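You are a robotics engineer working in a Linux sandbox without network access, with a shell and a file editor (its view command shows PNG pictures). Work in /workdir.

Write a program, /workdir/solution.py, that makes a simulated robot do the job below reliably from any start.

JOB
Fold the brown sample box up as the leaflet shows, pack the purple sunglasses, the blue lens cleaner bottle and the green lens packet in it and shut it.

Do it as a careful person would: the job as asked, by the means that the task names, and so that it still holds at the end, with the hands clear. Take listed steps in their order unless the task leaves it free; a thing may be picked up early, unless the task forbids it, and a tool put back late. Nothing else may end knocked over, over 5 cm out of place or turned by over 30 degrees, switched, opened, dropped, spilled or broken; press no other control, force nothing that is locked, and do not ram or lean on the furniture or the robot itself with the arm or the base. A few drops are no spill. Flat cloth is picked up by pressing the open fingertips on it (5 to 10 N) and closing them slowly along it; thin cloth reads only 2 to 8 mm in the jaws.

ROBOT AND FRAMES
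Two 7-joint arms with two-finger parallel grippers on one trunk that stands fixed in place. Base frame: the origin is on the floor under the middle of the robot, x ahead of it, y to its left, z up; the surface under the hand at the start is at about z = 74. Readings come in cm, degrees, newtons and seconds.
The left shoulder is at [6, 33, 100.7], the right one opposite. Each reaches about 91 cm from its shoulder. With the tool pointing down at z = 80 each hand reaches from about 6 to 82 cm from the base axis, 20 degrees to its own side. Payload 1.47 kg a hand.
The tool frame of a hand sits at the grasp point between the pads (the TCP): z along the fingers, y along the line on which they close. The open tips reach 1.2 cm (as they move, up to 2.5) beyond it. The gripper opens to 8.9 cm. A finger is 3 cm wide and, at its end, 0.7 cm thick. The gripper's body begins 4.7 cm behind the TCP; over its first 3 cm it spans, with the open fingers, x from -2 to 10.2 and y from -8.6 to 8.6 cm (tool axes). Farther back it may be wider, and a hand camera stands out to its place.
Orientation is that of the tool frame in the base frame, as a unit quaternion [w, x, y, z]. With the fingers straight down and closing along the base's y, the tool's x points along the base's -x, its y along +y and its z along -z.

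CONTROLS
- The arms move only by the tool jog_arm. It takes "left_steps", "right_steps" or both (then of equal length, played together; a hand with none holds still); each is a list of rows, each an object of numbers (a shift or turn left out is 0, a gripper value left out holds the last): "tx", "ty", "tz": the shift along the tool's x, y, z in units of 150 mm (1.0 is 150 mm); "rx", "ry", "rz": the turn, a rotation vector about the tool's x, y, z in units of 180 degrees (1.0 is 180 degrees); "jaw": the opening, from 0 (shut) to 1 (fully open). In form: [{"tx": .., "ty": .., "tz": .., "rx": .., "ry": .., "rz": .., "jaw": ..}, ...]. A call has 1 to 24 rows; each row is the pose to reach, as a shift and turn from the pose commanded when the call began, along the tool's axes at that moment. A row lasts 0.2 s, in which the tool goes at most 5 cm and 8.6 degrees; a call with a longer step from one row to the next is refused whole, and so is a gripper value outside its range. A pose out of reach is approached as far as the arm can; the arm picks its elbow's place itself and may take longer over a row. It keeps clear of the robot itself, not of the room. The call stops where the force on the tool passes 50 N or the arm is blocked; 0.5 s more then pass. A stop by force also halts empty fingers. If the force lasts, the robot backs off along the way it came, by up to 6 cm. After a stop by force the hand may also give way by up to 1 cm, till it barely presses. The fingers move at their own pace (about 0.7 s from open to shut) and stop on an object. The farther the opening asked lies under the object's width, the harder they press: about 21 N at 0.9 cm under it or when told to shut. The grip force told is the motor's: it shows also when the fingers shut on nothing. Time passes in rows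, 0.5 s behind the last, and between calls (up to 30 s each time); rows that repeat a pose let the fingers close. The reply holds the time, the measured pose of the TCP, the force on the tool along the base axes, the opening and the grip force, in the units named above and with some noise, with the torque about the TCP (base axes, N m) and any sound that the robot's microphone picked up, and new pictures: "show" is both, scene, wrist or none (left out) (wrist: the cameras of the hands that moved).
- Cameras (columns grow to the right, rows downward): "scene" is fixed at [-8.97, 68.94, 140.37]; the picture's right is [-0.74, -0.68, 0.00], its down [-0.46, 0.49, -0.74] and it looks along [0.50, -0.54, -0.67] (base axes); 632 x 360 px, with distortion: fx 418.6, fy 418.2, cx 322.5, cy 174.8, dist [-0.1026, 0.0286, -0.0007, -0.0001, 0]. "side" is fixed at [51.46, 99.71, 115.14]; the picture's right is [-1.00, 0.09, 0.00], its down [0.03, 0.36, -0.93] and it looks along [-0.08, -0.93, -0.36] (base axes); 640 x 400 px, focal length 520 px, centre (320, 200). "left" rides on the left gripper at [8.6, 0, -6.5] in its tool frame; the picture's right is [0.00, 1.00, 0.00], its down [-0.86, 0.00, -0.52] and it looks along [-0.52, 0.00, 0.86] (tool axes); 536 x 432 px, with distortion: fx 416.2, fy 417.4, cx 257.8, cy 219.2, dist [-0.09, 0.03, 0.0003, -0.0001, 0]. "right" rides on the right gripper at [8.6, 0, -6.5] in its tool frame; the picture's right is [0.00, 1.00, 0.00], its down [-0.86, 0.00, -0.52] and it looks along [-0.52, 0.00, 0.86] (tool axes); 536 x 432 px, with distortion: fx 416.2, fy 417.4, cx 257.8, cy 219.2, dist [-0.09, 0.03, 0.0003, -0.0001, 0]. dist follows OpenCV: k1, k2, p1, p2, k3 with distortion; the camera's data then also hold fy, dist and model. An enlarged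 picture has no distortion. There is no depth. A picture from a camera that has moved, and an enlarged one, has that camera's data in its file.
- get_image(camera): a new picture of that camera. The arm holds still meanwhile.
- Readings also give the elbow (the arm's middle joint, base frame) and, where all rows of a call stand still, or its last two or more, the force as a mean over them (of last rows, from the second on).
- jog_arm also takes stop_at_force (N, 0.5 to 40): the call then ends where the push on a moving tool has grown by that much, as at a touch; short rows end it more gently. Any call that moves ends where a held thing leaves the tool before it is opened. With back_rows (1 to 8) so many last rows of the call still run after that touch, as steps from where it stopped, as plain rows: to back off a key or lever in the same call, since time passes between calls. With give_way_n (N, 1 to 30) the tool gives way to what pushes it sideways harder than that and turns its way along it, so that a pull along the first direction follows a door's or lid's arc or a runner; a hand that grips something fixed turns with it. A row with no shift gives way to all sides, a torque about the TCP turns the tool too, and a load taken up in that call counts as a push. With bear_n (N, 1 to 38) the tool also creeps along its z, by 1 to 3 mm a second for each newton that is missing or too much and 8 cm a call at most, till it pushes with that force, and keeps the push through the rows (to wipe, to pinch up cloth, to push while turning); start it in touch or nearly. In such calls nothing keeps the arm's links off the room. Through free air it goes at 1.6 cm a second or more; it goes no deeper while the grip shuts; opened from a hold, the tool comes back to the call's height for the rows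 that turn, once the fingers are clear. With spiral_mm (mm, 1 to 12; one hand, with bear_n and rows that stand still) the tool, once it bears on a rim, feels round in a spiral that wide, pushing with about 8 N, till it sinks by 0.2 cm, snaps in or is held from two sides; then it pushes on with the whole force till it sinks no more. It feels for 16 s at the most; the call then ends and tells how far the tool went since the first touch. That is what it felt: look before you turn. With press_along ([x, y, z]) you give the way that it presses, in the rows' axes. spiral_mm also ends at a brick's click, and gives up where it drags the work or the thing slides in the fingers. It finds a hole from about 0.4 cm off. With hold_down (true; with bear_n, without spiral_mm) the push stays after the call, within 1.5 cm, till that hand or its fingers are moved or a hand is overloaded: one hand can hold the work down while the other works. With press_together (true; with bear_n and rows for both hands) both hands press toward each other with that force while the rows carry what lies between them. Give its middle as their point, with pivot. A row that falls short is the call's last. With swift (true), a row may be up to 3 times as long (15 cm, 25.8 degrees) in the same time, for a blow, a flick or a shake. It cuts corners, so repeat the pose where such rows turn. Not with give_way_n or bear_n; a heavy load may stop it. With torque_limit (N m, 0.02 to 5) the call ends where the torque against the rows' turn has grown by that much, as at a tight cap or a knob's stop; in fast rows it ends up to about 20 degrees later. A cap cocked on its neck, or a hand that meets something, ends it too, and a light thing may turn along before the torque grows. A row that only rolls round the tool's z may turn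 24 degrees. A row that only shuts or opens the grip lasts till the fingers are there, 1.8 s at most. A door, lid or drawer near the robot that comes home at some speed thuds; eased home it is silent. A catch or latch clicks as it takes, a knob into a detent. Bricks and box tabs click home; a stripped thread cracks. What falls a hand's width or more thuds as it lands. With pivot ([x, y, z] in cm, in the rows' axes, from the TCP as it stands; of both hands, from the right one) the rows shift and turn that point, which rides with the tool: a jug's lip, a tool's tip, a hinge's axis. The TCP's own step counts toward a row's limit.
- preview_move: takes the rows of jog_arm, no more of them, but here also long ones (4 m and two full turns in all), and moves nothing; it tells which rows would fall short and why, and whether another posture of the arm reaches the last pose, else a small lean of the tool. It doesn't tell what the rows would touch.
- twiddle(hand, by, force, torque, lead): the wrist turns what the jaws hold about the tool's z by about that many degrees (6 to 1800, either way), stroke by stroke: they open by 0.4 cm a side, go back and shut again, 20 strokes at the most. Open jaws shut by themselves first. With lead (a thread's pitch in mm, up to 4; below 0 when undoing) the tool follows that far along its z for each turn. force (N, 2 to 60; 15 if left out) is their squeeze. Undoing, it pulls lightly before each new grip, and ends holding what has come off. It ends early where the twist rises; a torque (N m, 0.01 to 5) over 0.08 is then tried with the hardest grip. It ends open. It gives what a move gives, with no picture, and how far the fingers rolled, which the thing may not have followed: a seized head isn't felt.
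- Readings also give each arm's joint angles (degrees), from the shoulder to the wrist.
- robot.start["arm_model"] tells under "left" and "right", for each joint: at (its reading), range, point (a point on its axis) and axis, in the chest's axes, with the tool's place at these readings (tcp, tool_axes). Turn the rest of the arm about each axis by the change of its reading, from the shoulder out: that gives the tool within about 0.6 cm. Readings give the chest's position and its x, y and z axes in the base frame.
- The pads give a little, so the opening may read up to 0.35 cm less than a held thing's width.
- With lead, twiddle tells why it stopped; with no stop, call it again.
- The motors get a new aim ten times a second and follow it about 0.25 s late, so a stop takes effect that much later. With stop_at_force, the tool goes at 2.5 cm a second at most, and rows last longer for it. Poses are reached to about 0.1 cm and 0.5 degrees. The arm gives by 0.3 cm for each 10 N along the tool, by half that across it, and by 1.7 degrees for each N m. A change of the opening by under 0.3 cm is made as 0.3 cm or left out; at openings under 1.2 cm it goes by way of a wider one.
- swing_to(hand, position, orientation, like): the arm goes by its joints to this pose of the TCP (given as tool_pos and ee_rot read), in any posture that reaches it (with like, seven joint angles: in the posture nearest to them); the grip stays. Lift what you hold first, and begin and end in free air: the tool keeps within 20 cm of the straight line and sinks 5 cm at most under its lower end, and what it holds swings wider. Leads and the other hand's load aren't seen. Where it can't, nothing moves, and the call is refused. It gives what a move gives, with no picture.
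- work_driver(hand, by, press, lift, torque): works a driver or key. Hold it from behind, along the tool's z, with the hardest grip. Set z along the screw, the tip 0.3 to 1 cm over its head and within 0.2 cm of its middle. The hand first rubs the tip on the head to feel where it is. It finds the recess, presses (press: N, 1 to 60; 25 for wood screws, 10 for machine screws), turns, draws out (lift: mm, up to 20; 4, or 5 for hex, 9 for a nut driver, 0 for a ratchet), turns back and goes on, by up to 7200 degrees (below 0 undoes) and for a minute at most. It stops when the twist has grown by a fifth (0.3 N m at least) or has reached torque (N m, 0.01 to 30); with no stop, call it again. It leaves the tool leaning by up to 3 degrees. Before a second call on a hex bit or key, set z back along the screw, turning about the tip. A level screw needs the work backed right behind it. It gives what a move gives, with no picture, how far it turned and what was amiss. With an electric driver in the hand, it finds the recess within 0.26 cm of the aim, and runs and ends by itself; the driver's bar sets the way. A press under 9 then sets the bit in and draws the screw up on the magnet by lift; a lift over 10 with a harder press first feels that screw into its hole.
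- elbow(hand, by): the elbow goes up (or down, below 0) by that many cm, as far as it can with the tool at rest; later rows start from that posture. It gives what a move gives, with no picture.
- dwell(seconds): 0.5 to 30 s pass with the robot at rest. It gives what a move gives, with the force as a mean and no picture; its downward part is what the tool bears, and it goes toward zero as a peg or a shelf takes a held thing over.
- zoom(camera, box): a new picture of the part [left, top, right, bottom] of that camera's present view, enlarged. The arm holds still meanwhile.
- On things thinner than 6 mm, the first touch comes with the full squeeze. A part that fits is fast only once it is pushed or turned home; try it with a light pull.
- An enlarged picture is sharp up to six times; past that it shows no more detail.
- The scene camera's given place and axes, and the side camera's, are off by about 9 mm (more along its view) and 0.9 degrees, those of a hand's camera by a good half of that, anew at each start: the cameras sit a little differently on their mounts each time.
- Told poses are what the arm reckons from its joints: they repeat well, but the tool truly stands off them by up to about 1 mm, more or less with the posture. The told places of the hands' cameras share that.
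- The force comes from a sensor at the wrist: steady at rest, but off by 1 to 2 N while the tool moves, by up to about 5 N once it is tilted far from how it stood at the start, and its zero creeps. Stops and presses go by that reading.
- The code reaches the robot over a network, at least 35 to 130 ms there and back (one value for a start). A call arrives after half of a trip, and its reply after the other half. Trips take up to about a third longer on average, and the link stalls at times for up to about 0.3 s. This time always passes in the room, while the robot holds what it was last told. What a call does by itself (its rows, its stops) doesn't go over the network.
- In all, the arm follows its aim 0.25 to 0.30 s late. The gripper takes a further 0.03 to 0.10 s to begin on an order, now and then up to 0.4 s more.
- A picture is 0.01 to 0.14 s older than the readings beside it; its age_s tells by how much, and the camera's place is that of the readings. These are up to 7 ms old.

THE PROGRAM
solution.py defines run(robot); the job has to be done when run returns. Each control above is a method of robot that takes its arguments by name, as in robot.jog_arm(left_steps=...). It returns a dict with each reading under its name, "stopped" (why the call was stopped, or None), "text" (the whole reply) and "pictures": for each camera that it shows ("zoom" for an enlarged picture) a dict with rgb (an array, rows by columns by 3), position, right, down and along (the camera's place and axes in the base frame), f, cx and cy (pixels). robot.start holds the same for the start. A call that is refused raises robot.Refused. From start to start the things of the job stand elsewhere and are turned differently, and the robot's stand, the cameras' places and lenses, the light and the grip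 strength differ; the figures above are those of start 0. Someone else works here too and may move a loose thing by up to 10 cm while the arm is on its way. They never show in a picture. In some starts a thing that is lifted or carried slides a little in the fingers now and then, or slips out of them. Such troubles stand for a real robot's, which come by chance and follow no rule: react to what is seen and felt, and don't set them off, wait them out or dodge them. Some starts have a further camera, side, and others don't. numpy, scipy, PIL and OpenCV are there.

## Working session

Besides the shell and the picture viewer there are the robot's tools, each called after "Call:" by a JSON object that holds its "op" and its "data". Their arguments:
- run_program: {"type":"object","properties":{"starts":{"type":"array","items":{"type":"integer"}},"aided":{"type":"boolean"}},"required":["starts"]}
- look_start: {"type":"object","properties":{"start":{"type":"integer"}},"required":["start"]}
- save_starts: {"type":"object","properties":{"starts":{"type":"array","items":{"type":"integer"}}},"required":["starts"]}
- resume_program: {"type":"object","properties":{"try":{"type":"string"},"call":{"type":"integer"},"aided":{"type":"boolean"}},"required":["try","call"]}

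Start 0 reads:
clock: 0.0
left_tool_pos: [41.55, 20.44, 108.39]
left_ee_rot: [0.002, 0.001, 1.0, -0.001]
left_contact_force: [0.0, 0.0, 0.0]
left_wrist_torque: [0.0, 0.0, 0.0]
left_width: 8.88
left_grasp_force: 0.0
left_joint angles: [37.6, -20.6, -14.7, 117.5, -5.2, 82.2, -155.7]
left_elbow: [2.41, 37.4, 129.89]
right_tool_pos: [36.33, -14.38, 107.82]
right_ee_rot: [-0.001, -0.001, 1.0, 0.0]
right_contact_force: [0.0, 0.0, 0.0]
right_wrist_torque: [0.0, 0.0, 0.0]
right_width: 8.88
right_grasp_force: 0.1
right_joint angles: [60.0, -26.1, -22.2, 121.6, -9.6, 82.9, -139.1]
right_elbow: [3.5, -41.41, 129.19]
chest position: [0.01, 0.02, 100.69]
chest axes: [[1.0, 0.0004, 0.0], [-0.0004, 1.0, 0.0], [0.0, 0.0, 1.0]]
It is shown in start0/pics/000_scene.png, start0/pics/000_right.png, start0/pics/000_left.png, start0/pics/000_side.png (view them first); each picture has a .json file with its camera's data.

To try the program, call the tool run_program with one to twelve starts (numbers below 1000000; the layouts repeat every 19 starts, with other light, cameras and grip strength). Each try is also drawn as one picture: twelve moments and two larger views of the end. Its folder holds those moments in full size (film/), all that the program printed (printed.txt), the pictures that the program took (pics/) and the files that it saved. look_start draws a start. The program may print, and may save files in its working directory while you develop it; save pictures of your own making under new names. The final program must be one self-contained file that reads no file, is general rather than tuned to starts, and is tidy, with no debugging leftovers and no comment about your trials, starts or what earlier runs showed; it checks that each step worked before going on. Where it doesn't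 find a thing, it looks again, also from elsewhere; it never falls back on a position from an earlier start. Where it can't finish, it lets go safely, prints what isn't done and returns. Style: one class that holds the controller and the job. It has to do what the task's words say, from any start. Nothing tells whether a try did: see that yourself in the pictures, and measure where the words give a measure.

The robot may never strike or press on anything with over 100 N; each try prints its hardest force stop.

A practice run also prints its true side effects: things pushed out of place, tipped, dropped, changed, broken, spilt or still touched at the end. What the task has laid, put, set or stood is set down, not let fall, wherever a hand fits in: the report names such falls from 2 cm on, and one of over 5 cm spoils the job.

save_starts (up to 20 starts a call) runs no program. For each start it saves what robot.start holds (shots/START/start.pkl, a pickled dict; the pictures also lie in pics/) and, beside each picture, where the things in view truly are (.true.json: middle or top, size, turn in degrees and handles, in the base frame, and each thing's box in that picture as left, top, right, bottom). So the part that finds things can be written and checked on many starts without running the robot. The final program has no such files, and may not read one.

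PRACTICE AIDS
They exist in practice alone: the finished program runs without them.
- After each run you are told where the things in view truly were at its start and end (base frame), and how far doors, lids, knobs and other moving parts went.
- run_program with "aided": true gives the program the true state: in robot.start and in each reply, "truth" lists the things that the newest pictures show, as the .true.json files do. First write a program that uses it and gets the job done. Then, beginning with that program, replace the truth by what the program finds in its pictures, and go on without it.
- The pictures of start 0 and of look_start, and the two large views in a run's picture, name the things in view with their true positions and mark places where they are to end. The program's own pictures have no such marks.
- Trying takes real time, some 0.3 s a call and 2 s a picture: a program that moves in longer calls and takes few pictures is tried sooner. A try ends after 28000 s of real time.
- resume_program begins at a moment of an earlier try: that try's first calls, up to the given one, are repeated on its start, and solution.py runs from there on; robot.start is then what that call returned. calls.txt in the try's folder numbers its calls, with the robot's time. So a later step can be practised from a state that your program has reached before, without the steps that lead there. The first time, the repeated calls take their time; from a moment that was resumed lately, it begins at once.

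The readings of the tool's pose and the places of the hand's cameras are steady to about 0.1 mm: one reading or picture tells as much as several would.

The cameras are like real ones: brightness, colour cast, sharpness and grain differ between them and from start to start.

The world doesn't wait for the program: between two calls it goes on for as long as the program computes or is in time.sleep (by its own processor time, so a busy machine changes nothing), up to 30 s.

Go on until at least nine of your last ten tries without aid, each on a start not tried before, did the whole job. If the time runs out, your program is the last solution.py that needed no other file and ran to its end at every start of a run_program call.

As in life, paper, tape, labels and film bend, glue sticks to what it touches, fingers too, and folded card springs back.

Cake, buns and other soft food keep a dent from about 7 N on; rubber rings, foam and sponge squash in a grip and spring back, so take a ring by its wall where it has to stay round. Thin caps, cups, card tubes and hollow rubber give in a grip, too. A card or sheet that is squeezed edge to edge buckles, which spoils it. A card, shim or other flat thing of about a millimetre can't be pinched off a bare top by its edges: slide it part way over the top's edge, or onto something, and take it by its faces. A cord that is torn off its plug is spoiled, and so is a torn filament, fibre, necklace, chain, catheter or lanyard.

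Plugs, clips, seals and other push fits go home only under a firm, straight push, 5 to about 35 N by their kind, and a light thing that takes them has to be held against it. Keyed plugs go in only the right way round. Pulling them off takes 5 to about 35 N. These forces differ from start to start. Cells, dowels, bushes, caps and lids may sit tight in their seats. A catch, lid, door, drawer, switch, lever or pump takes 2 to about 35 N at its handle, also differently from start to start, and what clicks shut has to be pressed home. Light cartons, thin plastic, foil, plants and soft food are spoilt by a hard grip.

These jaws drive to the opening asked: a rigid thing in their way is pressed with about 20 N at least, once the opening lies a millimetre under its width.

```bash
cd /workdir; ls -laR . | head -60; for f in start0/pics/*.json; do echo $f; cat $f; echo; done; nproc; python3 -V
```

```text
.:
total 16
drwxr-xr-x  4 agent agent 4096 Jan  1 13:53 .
drwxr-xr-x 22 root  root  4096 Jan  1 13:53 ..
drwxr-xr-x  2 agent agent 4096 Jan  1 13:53 pics
drwxr-xr-x  3 agent agent 4096 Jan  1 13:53 start0

./pics:
total 8
drwxr-xr-x 2 agent agent 4096 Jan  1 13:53 .
drwxr-xr-x 4 agent agent 4096 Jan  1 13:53 ..

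./start0:
total 12
drwxr-xr-x 3 agent agent 4096 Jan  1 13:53 .
drwxr-xr-x 4 agent agent 4096 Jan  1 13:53 ..
drwxr-xr-x 2 agent agent 4096 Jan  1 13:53 pics

./start0/pics:
total 1288
drwxr-xr-x 2 agent agent   4096 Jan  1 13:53 .
drwxr-xr-x 3 agent agent   4096 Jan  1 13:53 ..
-rw-r--r-- 1 agent agent    267 Jan  1  1970 000_left.json
-rw-r--r-- 1 agent agent 287931 Jan  1  1970 000_left.png
-rw-r--r-- 1 agent agent    267 Jan  1  1970 000_right.json
-rw-r--r-- 1 agent agent 346296 Jan  1  1970 000_right.png
-rw-r--r-- 1 agent agent    276 Jan  1  1970 000_scene.json
-rw-r--r-- 1 agent agent 307743 Jan  1  1970 000_scene.png
-rw-r--r-- 1 agent agent    196 Jan  1  1970 000_side.json
-rw-r--r-- 1 agent agent 341616 Jan  1  1970 000_side.png
start0/pics/000_left.json
{"position": [32.89, 20.51, 114.78], "right": [0.0002, 1.0, -0.0002], "down": [0.8543, -0.0, 0.5197], "along": [0.5197, -0.0003, -0.8544], "f": 416.2, "cx": 257.8, "cy": 219.2, "fy": 417.4, "dist": [-0.09, 0.03, 0.0003, -0.0001, 0], "model": "radial", "age_s": 0.022}
start0/pics/000_right.json
{"position": [27.71, -14.42, 114.27], "right": [-0.0029, 1.0, 0.002], "down": [0.8565, 0.0015, 0.5161], "along": [0.5161, 0.0033, -0.8566], "f": 416.2, "cx": 257.8, "cy": 219.2, "fy": 417.4, "dist": [-0.09, 0.03, 0.0003, -0.0001, 0], "model": "radial", "age_s": 0.04}
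start0/pics/000_scene.json
{"position": [-8.97, 68.94, 140.37], "right": [-0.7357, -0.6773, 0.0], "down": [-0.455, 0.4943, -0.7407], "along": [0.5017, -0.5449, -0.6719], "f": 418.6, "cx": 322.5, "cy": 174.8, "fy": 418.2, "dist": [-0.1026, 0.0286, -0.0007, -0.0001, 0], "model": "radial", "age_s": 0.108}
start0/pics/000_side.json
{"position": [51.46, 99.71, 115.14], "right": [-0.9962, 0.0867, 0.0], "down": [0.0314, 0.3614, -0.9319], "along": [-0.0808, -0.9284, -0.3627], "f": 520.1, "cx": 320.0, "cy": 200.0, "age_s": 0.052}
2
Python 3.13.15
```

View /workdir/start0/pics/000_scene.png

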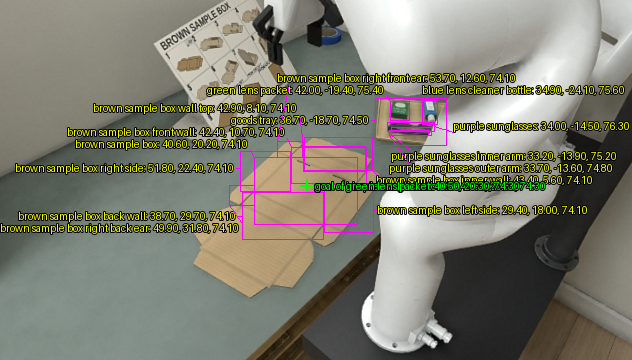

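View /workdir/start0/pics/000_right.png

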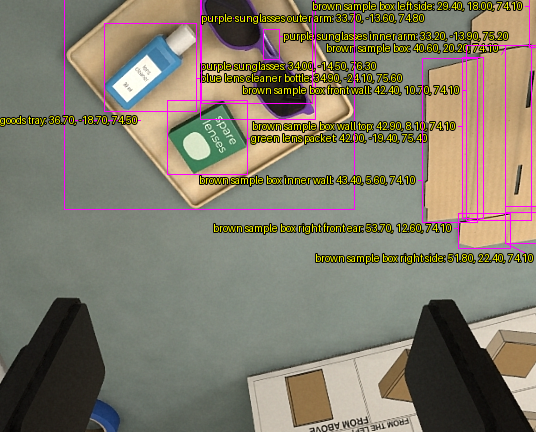

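View /workdir/start0/pics/000_left.png

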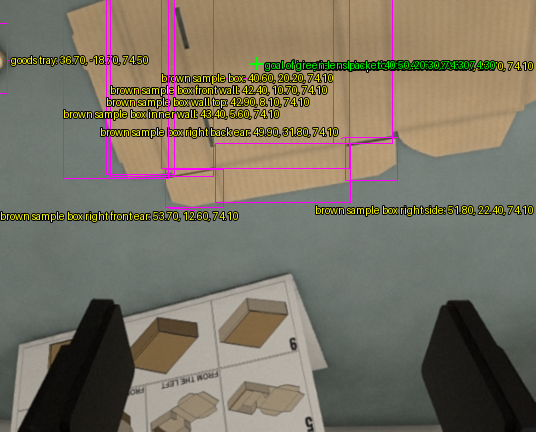

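View /workdir/start0/pics/000_side.png

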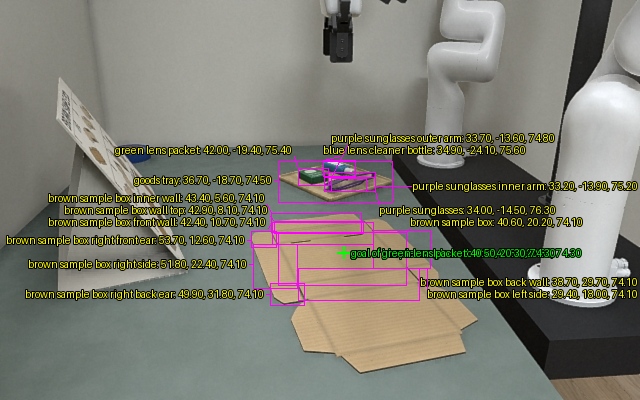

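Call:
{"op": "save_starts", "data": {"starts": [0,1,2,3,4,5,6,7,8,9,10,11,12,13,14,15,16,17,18]}}

```text
shots/0: start.pkl, pics/000_scene.true.json, pics/000_right.true.json, pics/000_left.true.json, pics/000_side.true.json
shots/1: start.pkl, pics/000_scene.true.json, pics/000_right.true.json, pics/000_left.true.json, pics/000_side.true.json
shots/2: start.pkl, pics/000_scene.true.json, pics/000_right.true.json, pics/000_left.true.json, pics/000_side.true.json
shots/3: start.pkl, pics/000_scene.true.json, pics/000_right.true.json, pics/000_left.true.json, pics/000_side.true.json
shots/4: start.pkl, pics/000_scene.true.json, pics/000_right.true.json, pics/000_left.true.json, pics/000_side.true.json
shots/5: start.pkl, pics/000_scene.true.json, pics/000_right.true.json, pics/000_left.true.json, pics/000_side.true.json
shots/6: start.pkl, pics/000_scene.true.json, pics/000_right.true.json, pics/000_left.true.json, pics/000_side.true.json
shots/7: start.pkl, pics/000_scene.true.json, pics/000_right.true.json, pics/000_left.true.json, pics/000_side.true.json
shots/8: start.pkl, pics/000_scene.true.json, pics/000_right.true.json, pics/000_left.true.json, pics/000_side.true.json
shots/9: start.pkl, pics/000_scene.true.json, pics/000_right.true.json, pics/000_left.true.json, pics/000_side.true.json
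shots/10: start.pkl, pics/000_scene.true.json, pics/000_right.true.json, pics/000_left.true.json, pics/000_side.true.json
shots/11: start.pkl, pics/000_scene.true.json, pics/000_right.true.json, pics/000_left.true.json, pics/000_side.true.json
shots/12: start.pkl, pics/000_scene.true.json, pics/000_right.true.json, pics/000_left.true.json, pics/000_side.true.json
shots/13: start.pkl, pics/000_scene.true.json, pics/000_right.true.json, pics/000_left.true.json, pics/000_side.true.json
shots/14: start.pkl, pics/000_scene.true.json, pics/000_right.true.json, pics/000_left.true.json, pics/000_side.true.json
shots/15: start.pkl, pics/000_scene.true.json, pics/000_right.true.json, pics/000_left.true.json, pics/000_side.true.json
shots/16: start.pkl, pics/000_scene.true.json, pics/000_right.true.json, pics/000_left.true.json, pics/000_side.true.json
shots/17: start.pkl, pics/000_scene.true.json, pics/000_right.true.json, pics/000_left.true.json, pics/000_side.true.json
shots/18: start.pkl, pics/000_scene.true.json, pics/000_right.true.json, pics/000_left.true.json, pics/000_side.true.json
```

```bash
cd /workdir; ls shots/0 shots/0/pics; cat shots/0/pics/000_scene.true.json; python3 -c "
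import pickle
s=pickle.load(open('shots/0/start.pkl','rb'))
for k,v in s.items():
    if k!='pictures': print(k,':',v)
for k,v in s['pictures'].items(): print(k,{a:(b if a!='rgb' else b.shape) for a,b in v.items()})
"; pip list 2>/dev/null
```

```text
shots/0:
pics
start.pkl

shots/0/pics:
000_left.json
000_left.png
000_left.true.json
000_right.json
000_right.png
000_right.true.json
000_scene.json
000_scene.png
000_scene.true.json
000_side.json
000_side.png
000_side.true.json
{"time_s": 0.0, "things": [{"name": "brown sample box", "centre": [40.6, 20.2, 74.1], "size": [18.3, 14.8, 0.3], "yaw": 11.0, "tilt": 0, "foot_top_z": [74.0, 74.3], "box": [254, 157, 357, 224]}, {"name": "purple sunglasses", "centre": [34.0, -14.5, 76.3], "size": [14.4, 4.1, 2.1], "yaw": 34.0, "tilt": 1, "foot_top_z": [75.2, 77.4], "box": [387, 122, 434, 131]}, {"name": "brown sample box inside", "top": [40.5, 20.3, 74.3], "size": [15.6, 11.1], "yaw": 11.0}, {"name": "blue lens cleaner bottle", "centre": [34.9, -24.1, 75.6], "size": [3.2, 9.4, 2.2], "yaw": 38.0, "tilt": 0, "foot_top_z": [74.5, 76.7], "box": [422, 100, 437, 124]}, {"name": "green lens packet", "centre": [42.0, -19.4, 75.4], "size": [4.8, 6.2, 1.8], "yaw": 29.0, "tilt": 0, "foot_top_z": [74.5, 76.3], "box": [390, 101, 409, 120]}, {"name": "purple sunglasses inner arm", "centre": [33.2, -13.9, 75.2], "handles": [[36.1, -11.9, 75.0]], "moves": "turns", "axis": [-0.56, 0.83, 0.0], "pivot": [27.6, -17.0, 75.5], "now": -0.0, "shut_open": [0.0, 86.0], "box": [391, 127, 431, 135]}, {"name": "purple sunglasses outer arm", "centre": [33.7, -13.6, 74.8], "handles": [[30.8, -15.5, 74.6]], "moves": "turns", "axis": [0.56, -0.83, 0.0], "pivot": [38.7, -9.5, 75.3], "now": 0.6, "shut_open": [0.0, 86.0], "box": [389, 130, 428, 135]}, {"name": "goods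 tray", "centre": [36.7, -18.7, 74.5], "size": [20.0, 20.0, 1.1], "yaw": 34.0, "tilt": 0, "foot_top_z": [74.0, 75.1], "box": [375, 98, 446, 145]}, {"name": "brown sample box back wall", "centre": [38.7, 29.7, 74.1], "moves": "turns", "axis": [0.98, 0.19, 0.0], "pivot": [39.1, 27.4, 74.1], "now": -0.0, "shut_open": [90.0, 0.0], "box": [242, 192, 323, 239]}, {"name": "brown sample box front wall", "centre": [42.4, 10.7, 74.1], "moves": "turns", "axis": [-0.98, -0.19, 0.0], "pivot": [42.0, 12.9, 74.1], "now": -0.0, "shut_open": [90.0, 0.0], "box": [291, 147, 366, 183]}, {"name": "brown sample box right side", "centre": [51.8, 22.4, 74.1], "moves": "turns", "axis": [0.19, -0.98, 0.0], "pivot": [49.5, 21.9, 74.1], "now": 0.0, "shut_open": [90.0, 0.0], "box": [240, 151, 290, 191]}, {"name": "brown sample box left side", "centre": [29.4, 18.0, 74.1], "moves": "turns", "axis": [-0.19, 0.98, 0.0], "pivot": [31.6, 18.4, 74.1], "now": 0.0, "shut_open": [90.0, 0.0], "box": [324, 184, 373, 232]}, {"name": "brown sample box wall top", "centre": [42.9, 8.1, 74.1], "moves": "turns", "axis": [-0.98, -0.19, 0.0], "pivot": [42.9, 8.5, 74.1], "now": -0.0, "shut_open": [90.0, 0.0], "box": [303, 146, 365, 171]}, {"name": "brown sample box right back ear", "centre": [49.9, 31.8, 74.1], "handles": [[49.1, 33.6, 74.1]], "moves": "turns", "axis": [0.98, 0.19, 0.0], "pivot": [50.5, 29.3, 74.1], "now": 0.0, "shut_open": [90.0, 0.0], "box": [229, 185, 254, 205]}, {"name": "brown sample box right front ear", "centre": [53.7, 12.6, 74.1], "handles": [[53.7, 10.4, 74.1]], "moves": "turns", "axis": [-0.98, -0.19, 0.0], "pivot": [53.2, 15.4, 74.1], "now": -0.0, "shut_open": [90.0, 0.0], "box": [277, 141, 302, 157]}, {"name": "brown sample box inner wall", "centre": [43.4, 5.6, 74.1], "handles": [[43.7, 4.3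, 74.1]], "moves": "turns", "axis": [-0.98, -0.19, 0.0], "pivot": [43.0, 7.8, 74.1], "now": 0.0, "shut_open": [90.0, 0.0], "box": [304, 137, 372, 170]}]}stopped : None
text : clock: 0.0
left_tool_pos: [41.55, 20.44, 108.39]
left_ee_rot: [0.002, 0.001, 1.0, -0.001]
left_contact_force: [0.0, 0.0, 0.0]
left_wrist_torque: [0.0, 0.0, 0.0]
left_width: 8.88
left_grasp_force: 0.0
left_joint angles: [37.6, -20.6, -14.7, 117.5, -5.2, 82.2, -155.7]
left_elbow: [2.41, 37.4, 129.89]
right_tool_pos: [36.33, -14.38, 107.82]
right_ee_rot: [-0.001, -0.001, 1.0, 0.0]
right_contact_force: [0.0, 0.0, 0.0]
right_wrist_torque: [0.0, 0.0, 0.0]
right_width: 8.88
right_grasp_force: 0.1
right_joint angles: [60.0, -26.1, -22.2, 121.6, -9.6, 82.9, -139.1]
right_elbow: [3.5, -41.41, 129.19]
chest position: [0.01, 0.02, 100.69]
chest axes: [[1.0, 0.0004, 0.0], [-0.0004, 1.0, 0.0], [0.0, 0.0, 1.0]]
clock : 0.0
left_tool_pos : [41.55, 20.44, 108.39]
left_ee_rot : [0.002, 0.001, 1.0, -0.001]
left_contact_force : [0.0, 0.0, 0.0]
left_wrist_torque : [0.0, 0.0, 0.0]
left_width : 8.88
left_grasp_force : 0.0
left_joint angles : [37.6, -20.6, -14.7, 117.5, -5.2, 82.2, -155.7]
left_elbow : [2.41, 37.4, 129.89]
right_tool_pos : [36.33, -14.38, 107.82]
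right_ee_rot : [-0.001, -0.001, 1.0, 0.0]
right_contact_force : [0.0, 0.0, 0.0]
right_wrist_torque : [0.0, 0.0, 0.0]
right_width : 8.88
right_grasp_force : 0.1
right_joint angles : [60.0, -26.1, -22.2, 121.6, -9.6, 82.9, -139.1]
right_elbow : [3.5, -41.41, 129.19]
chest position : [0.01, 0.02, 100.69]
chest axes : [[1.0, 0.0004, 0.0], [-0.0004, 1.0, 0.0], [0.0, 0.0, 1.0]]
arm_model : {'left': {'at': [37.59, -20.57, -14.75, 117.54, -5.16, 82.24, -155.65], 'range': [[-175.0, 175.0], [-116.0, 118.0], [-175.0, 175.0], [-3.0, 181.0], [-175.0, 175.0], [-95.0, 178.0], [-175.0, 175.0]], 'point': [[6.0, 33.0, 0.0], [6.0, 33.0, 0.0], [-2.16, 39.28, 27.43], [2.43, 37.44, 29.22], [34.55, 23.61, 32.36], [34.55, 23.61, 32.36], [41.5, 20.46, 22.68]], 'axis': [[0.0, 0.0, -1.0], [0.61, 0.7924, 0.0], [0.2784, -0.2143, -0.9363], [0.401, 0.9117, -0.0894], [-0.9026, 0.4099, 0.1317], [0.4135, 0.9105, -0.0003], [-0.0029, 0.0017, 1.0]], 'slides': [False, False, False, False, False, False, False], 'tcp': [41.55, 20.43, 7.7], 'tool_axes': [[-1.0, 0.0013, -0.0029], [0.0013, 1.0, -0.0017], [0.0029, -0.0017, -1.0]]}, 'right': {'at': [59.98, -26.09, -22.18, 121.6, -9.56, 82.92, -139.05], 'range': [[-175.0, 175.0], [-116.0, 118.0], [-175.0, 175.0], [-3.0, 181.0], [-175.0, 175.0], [-95.0, 178.0], [-175.0, 175.0]], 'point': [[6.0, -33.0, 0.0], [6.0, -33.0, 0.0], [-0.45, -44.16, 26.32], [3.45, -41.37, 28.45], [30.64, -19.4, 31.8], [30.64, -19.4, 31.8], [36.36, -14.4, 22.09]], 'axis': [[0.0, 0.0, 1.0], [-0.8658, 0.5003, 0.0], [-0.22, -0.3807, 0.8981], [-0.6321, 0.7569, 0.166], [0.7481, 0.6519, -0.1238], [-0.6568, 0.754, 0.0012], [-0.0012, 0.0005, -1.0]], 'slides': [False, False, False, False, False, False, False], 'tcp': [36.34, -14.39, 7.11], 'tool_axes': [[-1.0, -0.002, 0.0012], [-0.002, 1.0, 0.0005], [-0.0012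, 0.0005, -1.0]]}}
scene {'position': array([ -8.97,  68.94, 140.37]), 'right': array([-0.7357, -0.6773,  0.    ]), 'down': array([-0.455 ,  0.4943, -0.7407]), 'along': array([ 0.5017, -0.5449, -0.6719]), 'f': 418.6, 'cx': 322.5, 'cy': 174.8, 'fy': 418.2, 'dist': array([-1.026e-01,  2.860e-02, -7.000e-04, -1.000e-04,  0.000e+00]), 'model': 'radial', 'age_s': 0.108, 'rgb': (360, 632, 3)}
right {'position': array([ 27.71, -14.42, 114.27]), 'right': array([-0.0029,  1.    ,  0.002 ]), 'down': array([0.8565, 0.0015, 0.5161]), 'along': array([ 0.5161,  0.0033, -0.8566]), 'f': 416.2, 'cx': 257.8, 'cy': 219.2, 'fy': 417.4, 'dist': array([-0.09  ,  0.03  ,  0.0003, -0.0001,  0.    ]), 'model': 'radial', 'age_s': 0.04, 'rgb': (432, 536, 3)}
left {'position': array([ 32.89,  20.51, 114.78]), 'right': array([ 2.e-04,  1.e+00, -2.e-04]), 'down': array([ 0.8543, -0.    ,  0.5197]), 'along': array([ 5.197e-01, -3.000e-04, -8.544e-01]), 'f': 416.2, 'cx': 257.8, 'cy': 219.2, 'fy': 417.4, 'dist': array([-0.09  ,  0.03  ,  0.0003, -0.0001,  0.    ]), 'model': 'radial', 'age_s': 0.022, 'rgb': (432, 536, 3)}
side {'position': array([ 51.46,  99.71, 115.14]), 'right': array([-0.9962,  0.0867,  0.    ]), 'down': array([ 0.0314,  0.3614, -0.9319]), 'along': array([-0.0808, -0.9284, -0.3627]), 'f': 520.1, 'cx': 320.0, 'cy': 200.0, 'age_s': 0.052, 'rgb': (400, 640, 3)}
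```

```bash
cd /workdir; mkdir -p tools tmp; cat > tools/mont.py <<'E'
import sys, numpy as np, cv2
def mont(ims, cols, scale=1.0, labels=None):
    ims=[cv2.resize(i,None,fx=scale,fy=scale,interpolation=cv2.INTER_AREA if scale<1 else cv2.INTER_CUBIC) for i in ims]
    h=max(i.shape[0] for i in ims); w=max(i.shape[1] for i in ims)
    rows=(len(ims)+cols-1)//cols
    out=np.zeros((rows*h,cols*w,3),np.uint8)
    for k,i in enumerate(ims):
        r,c=divmod(k,cols); out[r*h:r*h+i.shape[0],c*w:c*w+i.shape[1]]=i
        if labels: cv2.putText(out,str(labels[k]),(c*w+4,r*h+16),0,0.5,(0,255,255),1,cv2.LINE_AA)
    return out
if __name__=='__main__':
    out,cols,scale=sys.argv[1],int(sys.argv[2]),float(sys.argv[3])
    fs=sys.argv[4:]
    cv2.imwrite(out,mont([cv2.imread(f) for f in fs],cols,scale,[f[-28:] for f in fs]))
E
python3 - <<'E'
import pickle,cv2,json,sys
sys.path.insert(0,'tools')
from mont import mont
ims=[];
for i in range(19):
    s=pickle.load(open(f'shots/{i}/start.pkl','rb'))
    ims.append(s['pictures']['scene']['rgb'][:,:,::-1])
    T={}
    import glob
    for f in glob.glob(f'shots/{i}/pics/*.true.json'):
        for t in json.load(open(f))['things']: T[t['name']]=t
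    print(i,list(s['pictures']), s['left_tool_pos'],s['right_tool_pos'],s['chest position'])
    for n in T:
        if 'size' in T[n]: print('    ',n,T[n].get('centre',T[n].get('top')),T[n]['size'],T[n]['yaw'])
cv2.imwrite('tmp/a.png',mont(ims[:9],3,1,list(range(9))))
cv2.imwrite('tmp/b.png',mont(ims[9:],3,1,list(range(9,19))))
E
```

```text
0 ['scene', 'right', 'left', 'side'] [41.55, 20.44, 108.39] [36.33, -14.38, 107.82] [0.01, 0.02, 100.69]
     brown sample box [40.6, 20.2, 74.1] [18.3, 14.8, 0.3] 11.0
     purple sunglasses [34.0, -14.5, 76.3] [14.4, 4.1, 2.1] 34.0
     brown sample box inside [40.5, 20.3, 74.3] [15.6, 11.1] 11.0
     blue lens cleaner bottle [34.9, -24.1, 75.6] [3.2, 9.4, 2.2] 38.0
     green lens packet [42.0, -19.4, 75.4] [4.8, 6.2, 1.8] 29.0
     goods tray [36.7, -18.7, 74.5] [20.0, 20.0, 1.1] 34.0
1 ['scene', 'right', 'left', 'side'] [39.38, 24.27, 107.17] [50.07, -9.42, 100.1] [0.0, -0.0, 100.7]
     brown sample box [52.1, 23.2, 74.1] [18.3, 14.8, 0.3] -51.0
     purple sunglasses [53.1, -16.9, 76.3] [14.4, 4.1, 2.1] -165.0
     brown sample box inside [52.3, 23.3, 74.3] [15.6, 11.1] -51.0
     blue lens cleaner bottle [55.4, -7.6, 75.6] [3.2, 9.4, 2.2] -162.0
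     green lens packet [47.2, -9.7, 75.4] [4.8, 6.2, 1.8] -171.0
     goods tray [51.9, -12.1, 74.5] [20.0, 20.0, 1.1] -166.0
2 ['scene', 'right', 'left', 'side'] [42.3, 18.77, 107.85] [45.04, -10.55, 102.21] [-0.01, -0.0, 100.69]
     brown sample box [40.7, 22.7, 74.1] [18.3, 14.8, 0.3] -87.0
     purple sunglasses [40.6, -3.6, 76.3] [14.4, 4.1, 2.1] 30.0
     brown sample box inside [40.8, 22.7, 74.3] [15.6, 11.1] -87.0
     blue lens cleaner bottle [40.7, -13.1, 75.6] [3.2, 9.4, 2.2] 33.0
     green lens packet [48.2, -9.0, 75.4] [4.8, 6.2, 1.8] 24.0
     goods tray [42.9, -7.9, 74.5] [20.0, 20.0, 1.1] 29.0
3 ['scene', 'right', 'left', 'side'] [42.18, 19.13, 106.78] [44.35, -13.19, 102.82] [0.01, 0.01, 100.69]
     brown sample box [49.2, 25.2, 74.1] [18.3, 14.8, 0.3] -111.0
     purple sunglasses [54.6, -5.0, 76.3] [14.4, 4.1, 2.1] -58.0
     brown sample box inside [49.3, 25.1, 74.3] [15.6, 11.1] -111.0
     blue lens cleaner bottle [45.1, -5.5, 75.6] [3.2, 9.4, 2.2] -54.0
     green lens packet [49.5, -12.8, 75.4] [4.8, 6.2, 1.8] -63.0
     goods tray [50.4, -7.5, 74.5] [20.0, 20.0, 1.1] -58.0
4 ['scene', 'right', 'left', 'side'] [37.49, 11.38, 107.99] [47.33, -32.0, 104.18] [0.0, 0.01, 100.72]
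     brown sample box [37.3, 5.5, 74.1] [18.3, 14.8, 0.3] -91.0
     purple sunglasses [44.3, -25.6, 76.3] [14.4, 4.1, 2.1] 115.0
     brown sample box inside [37.5, 5.5, 74.3] [15.6, 11.1] -91.0
     blue lens cleaner bottle [53.9, -26.3, 75.6] [3.2, 9.4, 2.2] 118.0
     green lens packet [50.3, -18.5, 75.4] [4.8, 6.2, 1.8] 109.0
     goods tray [48.8, -23.6, 74.5] [20.0, 20.0, 1.1] 114.0
5 ['scene', 'right', 'left', 'side'] [44.08, 25.8, 98.93] [38.0, -9.46, 106.45] [0.01, 0.0, 100.71]
     brown sample box [46.0, 26.7, 74.1] [18.3, 14.8, 0.3] -4.0
     purple sunglasses [55.0, -9.7, 76.3] [14.4, 4.1, 2.1] -35.0
     brown sample box inside [46.0, 26.9, 74.3] [15.6, 11.1] -4.0
     blue lens cleaner bottle [46.4, -14.0, 75.6] [3.2, 9.4, 2.2] -31.0
     green lens packet [53.3, -18.9, 75.4] [4.8, 6.2, 1.8] -40.0
6 ['scene', 'right', 'left', 'side'] [52.99, 18.36, 98.4] [43.31, -16.33, 104.34] [0.01, 0.01, 100.7]
     brown sample box [39.5, 20.3, 74.1] [18.3, 14.8, 0.3] -36.0
     purple sunglasses [49.9, -20.3, 76.3] [14.4, 4.1, 2.1] 156.0
     brown sample box inside [39.6, 20.5, 74.3] [15.6, 11.1] -36.0
     blue lens cleaner bottle [57.4, -14.4, 75.6] [3.2, 9.4, 2.2] 160.0
     green lens packet [49.7, -10.9, 75.4] [4.8, 6.2, 1.8] 151.0
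     goods tray [51.9, -15.8, 74.5] [20.0, 20.0, 1.1] 156.0
7 ['scene', 'right', 'left', 'side'] [42.15, 19.1, 103.79] [45.71, -20.22, 100.78] [0.0, 0.01, 100.69]
     brown sample box [41.4, 15.5, 74.1] [18.3, 14.8, 0.3] -92.0
     purple sunglasses [33.6, -15.5, 76.3] [14.4, 4.1, 2.1] 104.0
     brown sample box inside [41.6, 15.5, 74.3] [15.6, 11.1] -92.0
     blue lens cleaner bottle [42.9, -17.9, 75.6] [3.2, 9.4, 2.2] 108.0
     green lens packet [40.9, -9.7, 75.4] [4.8, 6.2, 1.8] 99.0
     goods tray [38.4, -14.4, 74.5] [20.0, 20.0, 1.1] 104.0
8 ['scene', 'right', 'left', 'side'] [42.3, 18.67, 108.33] [43.13, -16.73, 106.64] [-0.0, 0.01, 100.72]
     brown sample box [45.9, 25.2, 74.1] [18.3, 14.8, 0.3] -138.0
     purple sunglasses [40.4, -11.2, 76.3] [14.4, 4.1, 2.1] 80.0
     brown sample box inside [46.0, 25.1, 74.3] [15.6, 11.1] -138.0
     blue lens cleaner bottle [47.8, -17.3, 75.6] [3.2, 9.4, 2.2] 83.0
     green lens packet [49.4, -8.9, 75.4] [4.8, 6.2, 1.8] 74.0
     goods tray [45.2, -12.2, 74.5] [20.0, 20.0, 1.1] 79.0
9 ['scene', 'right', 'left', 'side'] [41.2, 21.15, 108.34] [60.52, -24.53, 99.34] [0.0, -0.01, 100.7]
     brown sample box [47.9, 21.2, 74.1] [18.3, 14.8, 0.3] 1.0
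     purple sunglasses [53.9, -16.8, 76.3] [14.4, 4.1, 2.1] 54.0
     brown sample box inside [47.9, 21.4, 74.3] [15.6, 11.1] 1.0
     blue lens cleaner bottle [58.0, -25.4, 75.6] [3.2, 9.4, 2.2] 58.0
     green lens packet [63.1, -18.6, 75.4] [4.8, 6.2, 1.8] 49.0
     goods tray [57.9, -19.7, 74.5] [20.0, 20.0, 1.1] 54.0
10 ['scene', 'right', 'left', 'side'] [41.76, 20.06, 102.53] [44.4, -13.06, 97.92] [-0.02, 0.01, 100.71]
     brown sample box [48.6, 23.7, 74.1] [18.3, 14.8, 0.3] -117.0
     purple sunglasses [49.3, -4.8, 76.3] [14.4, 4.1, 2.1] 43.0
     brown sample box inside [48.8, 23.7, 74.3] [15.6, 11.1] -117.0
     blue lens cleaner bottle [51.6, -14.1, 75.6] [3.2, 9.4, 2.2] 46.0
     green lens packet [57.9, -8.4, 75.4] [4.8, 6.2, 1.8] 37.0
     goods tray [52.6, -8.5, 74.5] [20.0, 20.0, 1.1] 42.0
11 ['scene', 'right', 'left', 'side'] [42.19, 18.89, 106.88] [43.47, -15.85, 100.69] [-0.01, -0.01, 100.69]
     brown sample box [41.4, 30.5, 74.1] [18.3, 14.8, 0.3] -15.0
     purple sunglasses [53.4, -9.0, 76.3] [14.4, 4.1, 2.1] -17.0
     brown sample box inside [41.4, 30.6, 74.3] [15.6, 11.1] -15.0
     blue lens cleaner bottle [46.6, -15.7, 75.6] [3.2, 9.4, 2.2] -13.0
     green lens packet [54.7, -18.2, 75.4] [4.8, 6.2, 1.8] -22.0
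     goods tray [51.9, -13.7, 74.5] [20.0, 20.0, 1.1] -17.0
12 ['scene', 'right', 'left', 'side'] [60.54, 22.46, 97.38] [42.16, -19.16, 108.28] [-0.01, 0.01, 100.71]
     brown sample box [41.1, 20.2, 74.1] [18.3, 14.8, 0.3] -124.0
     purple sunglasses [45.7, -18.7, 76.3] [14.4, 4.1, 2.1] -84.0
     brown sample box inside [41.2, 20.1, 74.3] [15.6, 11.1] -124.0
     blue lens cleaner bottle [36.9, -14.9, 75.6] [3.2, 9.4, 2.2] -81.0
     green lens packet [37.6, -23.4, 75.4] [4.8, 6.2, 1.8] -90.0
     box leaflet [85.2, 19.2, 87.3] [42.0, 19.3, 26.5] -89.0
13 ['scene', 'right', 'left', 'side'] [55.47, 36.35, 99.98] [44.25, -13.54, 106.41] [0.01, 0.0, 100.68]
     brown sample box [46.8, 18.3, 74.1] [18.3, 14.8, 0.3] -91.0
     purple sunglasses [47.9, -14.5, 76.3] [14.4, 4.1, 2.1] 138.0
     brown sample box inside [47.0, 18.3, 74.3] [15.6, 11.1] -91.0
     blue lens cleaner bottle [57.0, -11.3, 75.6] [3.2, 9.4, 2.2] 142.0
     green lens packet [50.7, -5.5, 75.4] [4.8, 6.2, 1.8] 133.0
     goods tray [51.3, -10.8, 74.5] [20.0, 20.0, 1.1] 138.0
14 ['scene', 'right', 'left', 'side'] [49.25, 23.83, 98.94] [42.36, -18.66, 102.45] [0.0, 0.0, 100.7]
     brown sample box [48.5, 22.2, 74.1] [18.3, 14.8, 0.3] -30.0
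     purple sunglasses [58.0, -18.5, 76.3] [14.4, 4.1, 2.1] -132.0
     brown sample box inside [48.6, 22.4, 74.3] [15.6, 11.1] -30.0
     blue lens cleaner bottle [54.8, -9.5, 75.6] [3.2, 9.4, 2.2] -128.0
     green lens packet [49.1, -15.8, 75.4] [4.8, 6.2, 1.8] -137.0
15 ['scene', 'right', 'left', 'side'] [44.1, 14.13, 100.75] [41.68, -20.1, 106.59] [-0.02, 0.0, 100.7]
     brown sample box [51.9, 15.2, 74.1] [18.3, 14.8, 0.3] -76.0
     purple sunglasses [59.2, -17.8, 76.3] [14.4, 4.1, 2.1] -118.0
     brown sample box inside [52.0, 15.3, 74.3] [15.6, 11.1] -76.0
     blue lens cleaner bottle [53.9, -9.8, 75.6] [3.2, 9.4, 2.2] -114.0
     green lens packet [49.9, -17.3, 75.4] [4.8, 6.2, 1.8] -123.0
     goods tray [54.8, -15.4, 74.5] [20.0, 20.0, 1.1] -118.0
16 ['scene', 'right', 'left', 'side'] [46.75, 25.91, 99.09] [44.77, -11.84, 102.82] [0.01, -0.0, 100.71]
     brown sample box [38.4, 17.4, 74.1] [18.3, 14.8, 0.3] -69.0
     purple sunglasses [40.3, -10.9, 76.3] [14.4, 4.1, 2.1] -65.0
     brown sample box inside [38.6, 17.5, 74.3] [15.6, 11.1] -69.0
     blue lens cleaner bottle [30.8, -10.2, 75.6] [3.2, 9.4, 2.2] -62.0
     green lens packet [34.3, -18.0, 75.4] [4.8, 6.2, 1.8] -71.0
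     goods tray [35.8, -12.9, 74.5] [20.0, 20.0, 1.1] -66.0
17 ['scene', 'right', 'left', 'side'] [51.79, 19.98, 98.04] [47.34, -22.05, 98.94] [0.0, 0.0, 100.72]
     brown sample box [39.2, 11.7, 74.1] [18.3, 14.8, 0.3] -99.0
     purple sunglasses [53.2, -22.5, 76.3] [14.4, 4.1, 2.1] -145.0
     brown sample box inside [39.4, 11.6, 74.3] [15.6, 11.1] -99.0
     blue lens cleaner bottle [52.1, -13.0, 75.6] [3.2, 9.4, 2.2] -141.0
     green lens packet [45.2, -17.8, 75.4] [4.8, 6.2, 1.8] -150.0
     goods tray [50.4, -18.4, 74.5] [20.0, 20.0, 1.1] -145.0
18 ['scene', 'right', 'left', 'side'] [48.22, 12.35, 102.13] [46.58, -34.89, 106.53] [0.0, -0.03, 100.69]
     brown sample box [51.7, 7.3, 74.1] [18.3, 14.8, 0.3] -17.0
     purple sunglasses [50.9, -22.2, 76.3] [14.4, 4.1, 2.1] -53.0
     brown sample box inside [51.7, 7.5, 74.3] [15.6, 11.1] -17.0
     blue lens cleaner bottle [41.4, -23.5, 75.6] [3.2, 9.4, 2.2] -50.0
     green lens packet [46.4, -30.4, 75.4] [4.8, 6.2, 1.8] -59.0
     goods tray [46.9, -25.1, 74.5] [20.0, 20.0, 1.1] -54.0
```

View /workdir/tmp/a.png

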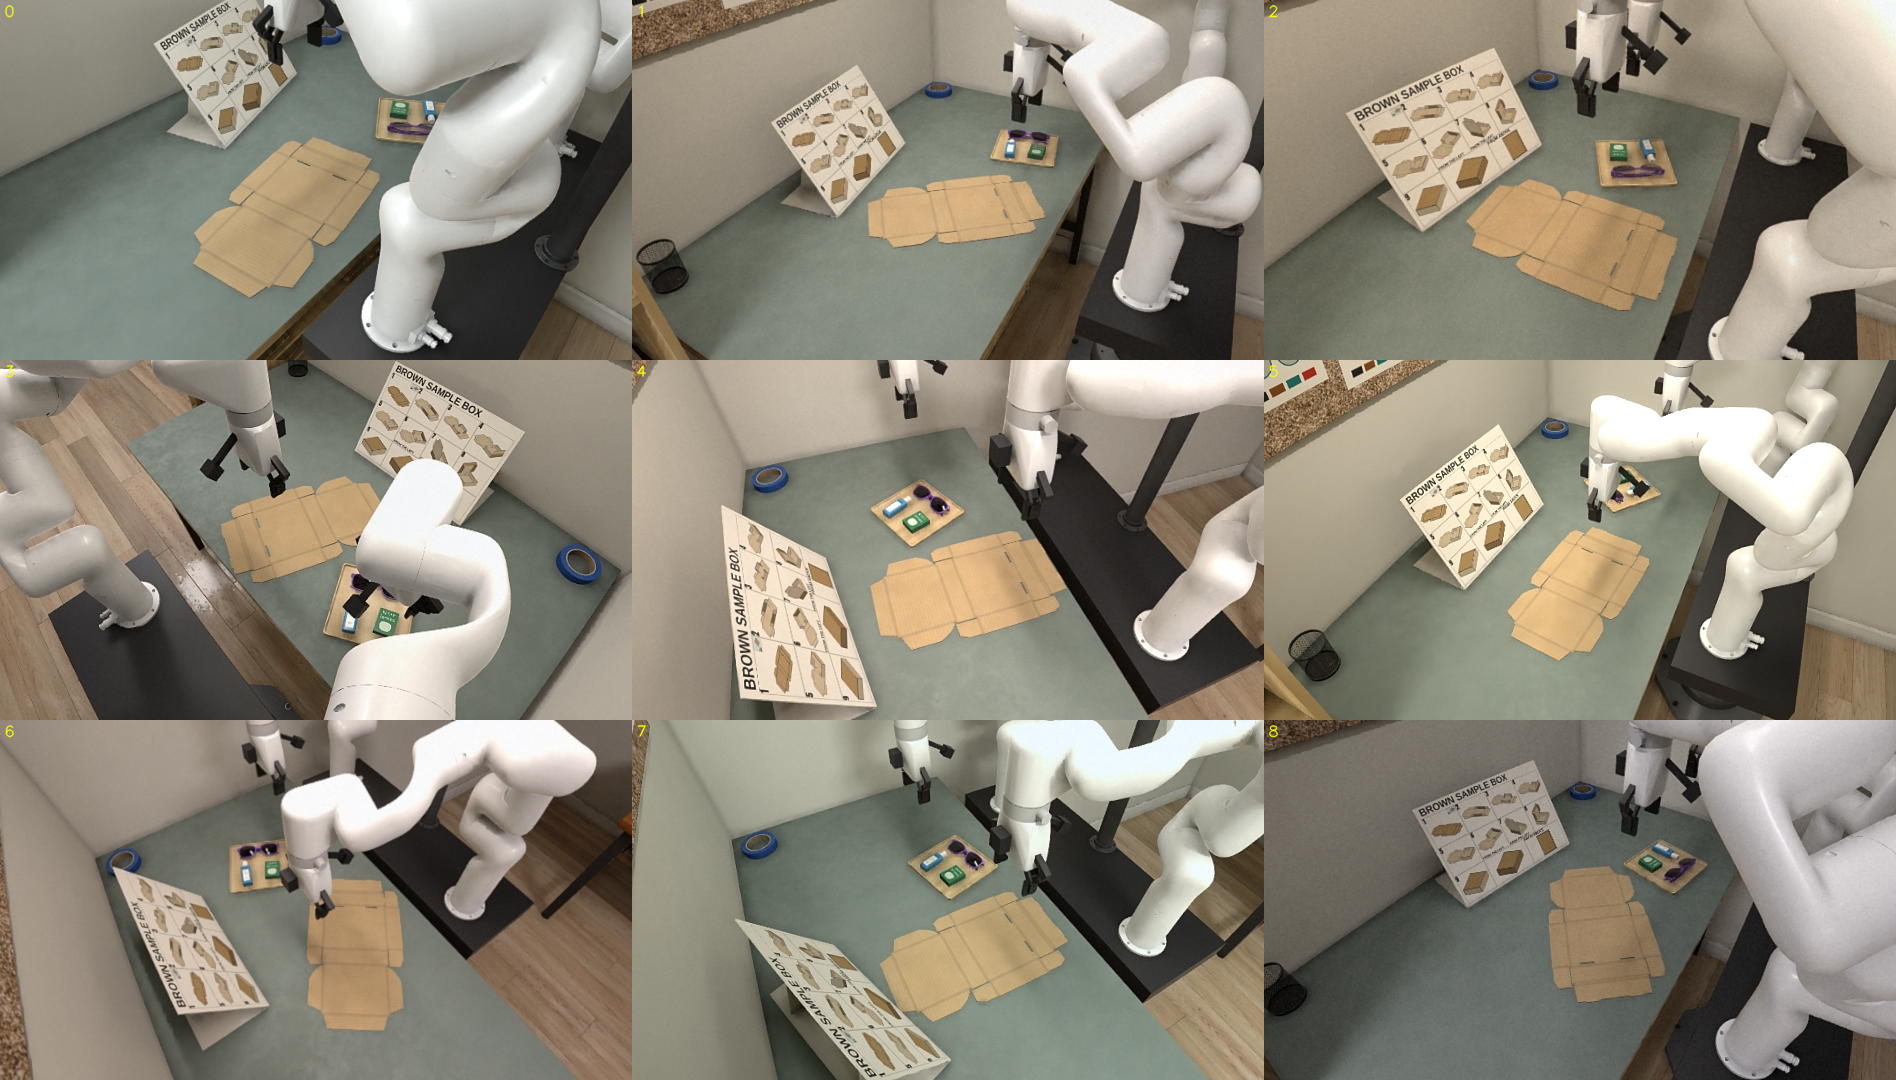

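View /workdir/tmp/b.png

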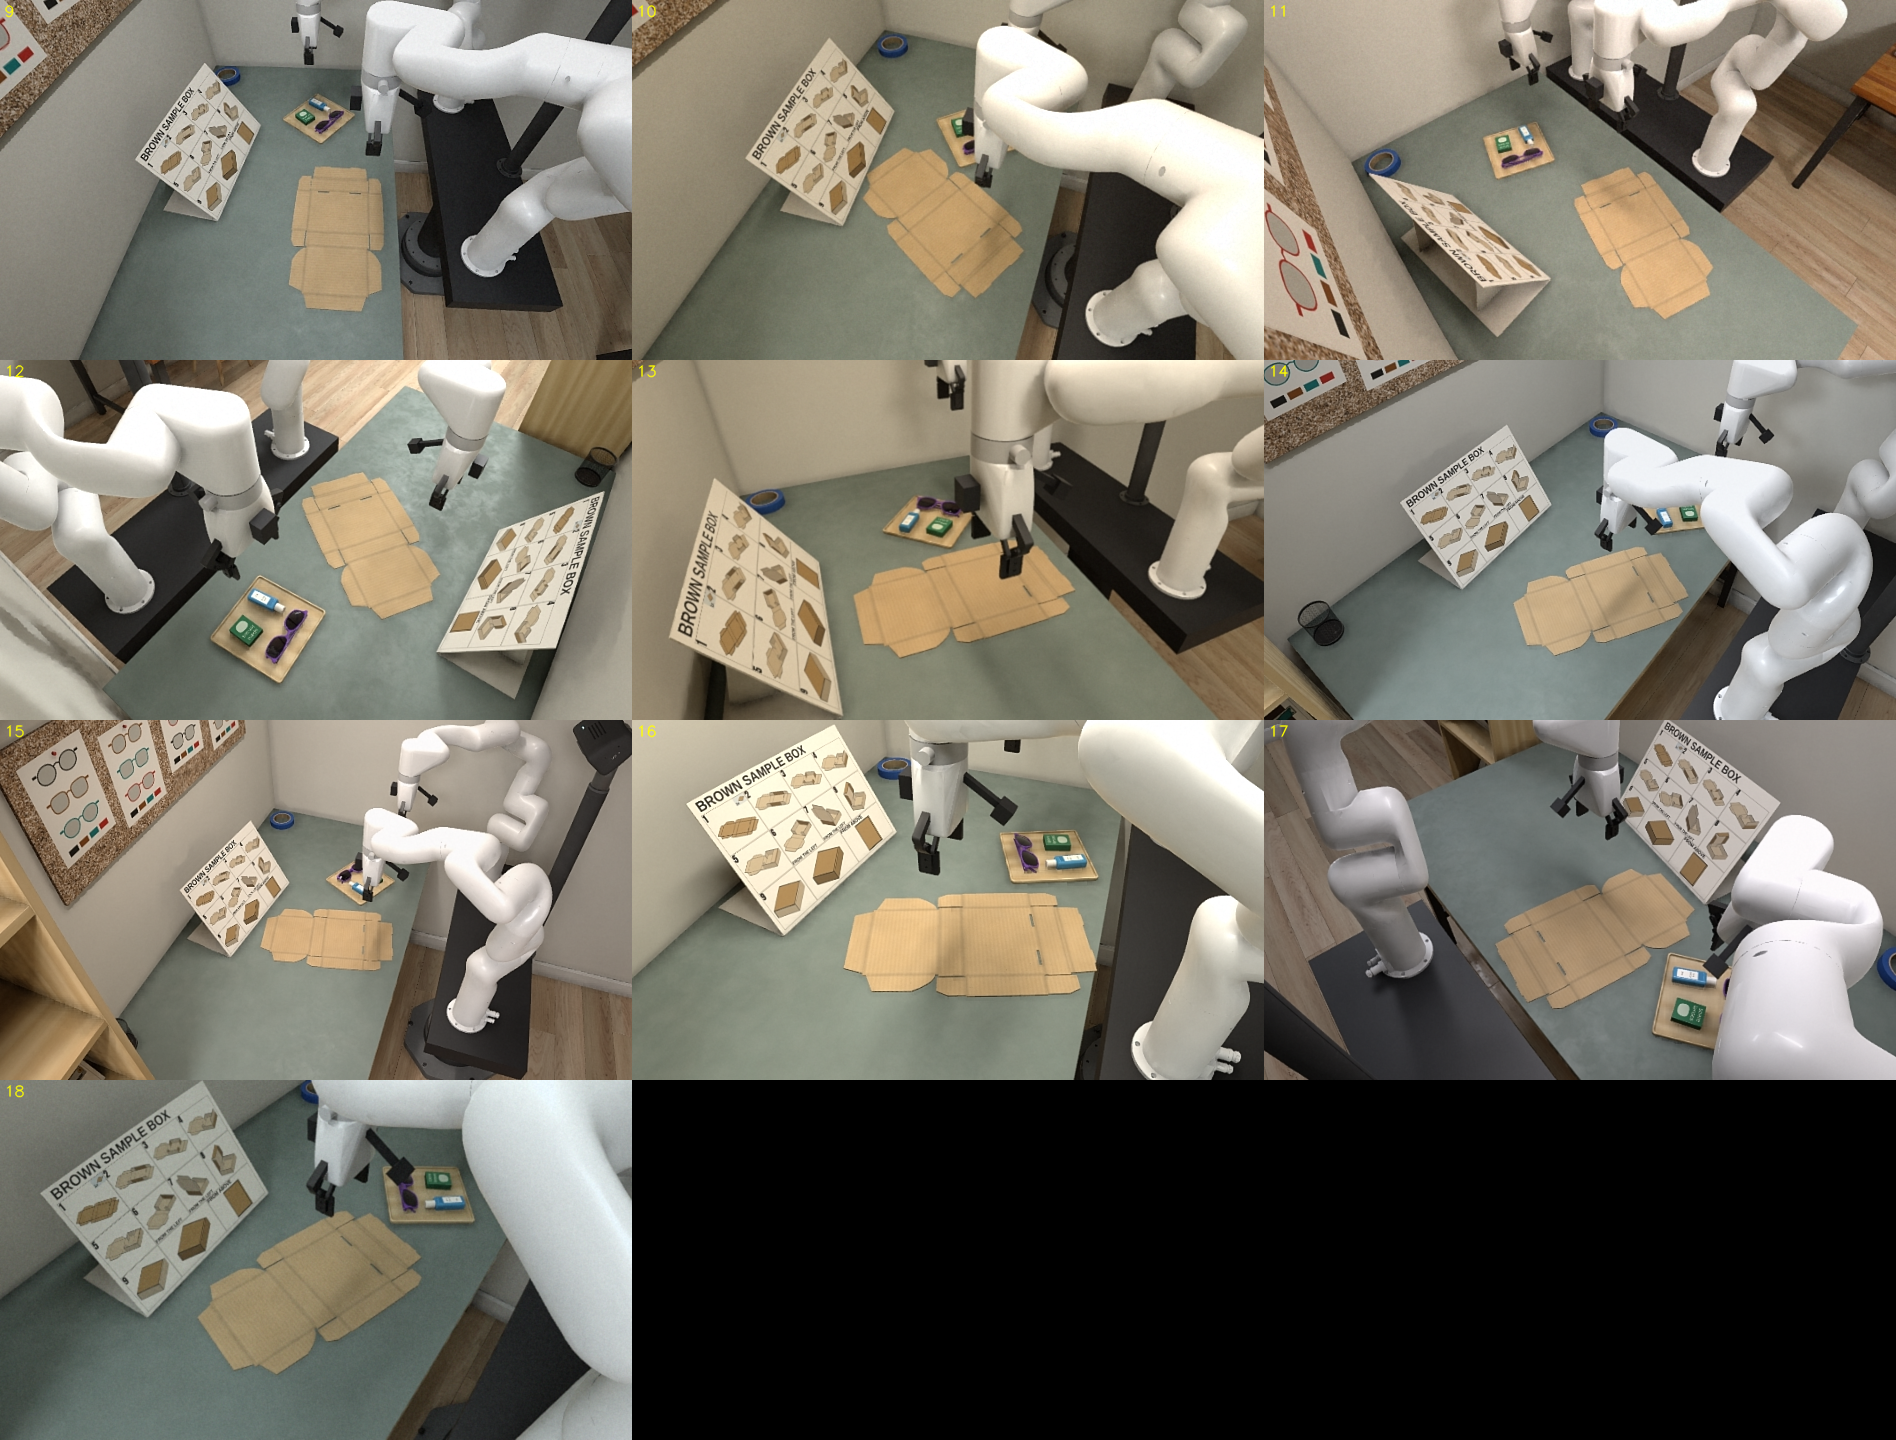

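```bash
cd /workdir; cat > solution.py <<'E'
import numpy as np, cv2, pickle, json
from scipy.spatial.transform import Rotation as Rot

def quat(R):
    q=Rot.from_matrix(R).as_quat(); return [q[3],q[0],q[1],q[2]]
def frame(z,x):
    z=np.array(z,float); z/=np.linalg.norm(z); x=np.array(x,float); x-=z*(x@z); x/=np.linalg.norm(x)
    return np.stack([x,np.cross(z,x),z],1)
def run(robot):
    print(dir(robot))
    print(json.dumps(robot.start.get('truth'),indent=0)[:200])
    out={}
    def shot(name,cam,box=None):
        r=robot.get_image(camera=cam) if box is None else robot.zoom(camera=cam,box=box)
        for k,p in r['pictures'].items():
            out[name]=p
            cv2.imwrite(name+'.png',p['rgb'][:,:,::-1])
        out[name+'_truth']=r.get('truth')
        return r
    # leaflet
    a=np.radians(30)
    r=robot.swing_to(hand='left',position=[45,0,108],orientation=quat(frame([np.cos(a)*0.6,0,-0.85],[-1,0,0])))
    print(r['text'])
    shot('leaf','left')
    for i in range(2):
        for j in range(2):
            shot(f'leaf{i}{j}','left',[268*i,216*j,268*i+268,216*j+216])
    r=robot.swing_to(hand='left',position=[40,25,112],orientation=quat(frame([-0.5,0,-0.86],[-1,0,0])))
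    print(r['text'])
    shot('top','left')
    for i in range(2):
        for j in range(2):
            shot(f'top{i}{j}','left',[268*i,216*j,268*i+268,216*j+216])
    pickle.dump(out,open('out.pkl','wb'))
E
```

```text
(no output)
```

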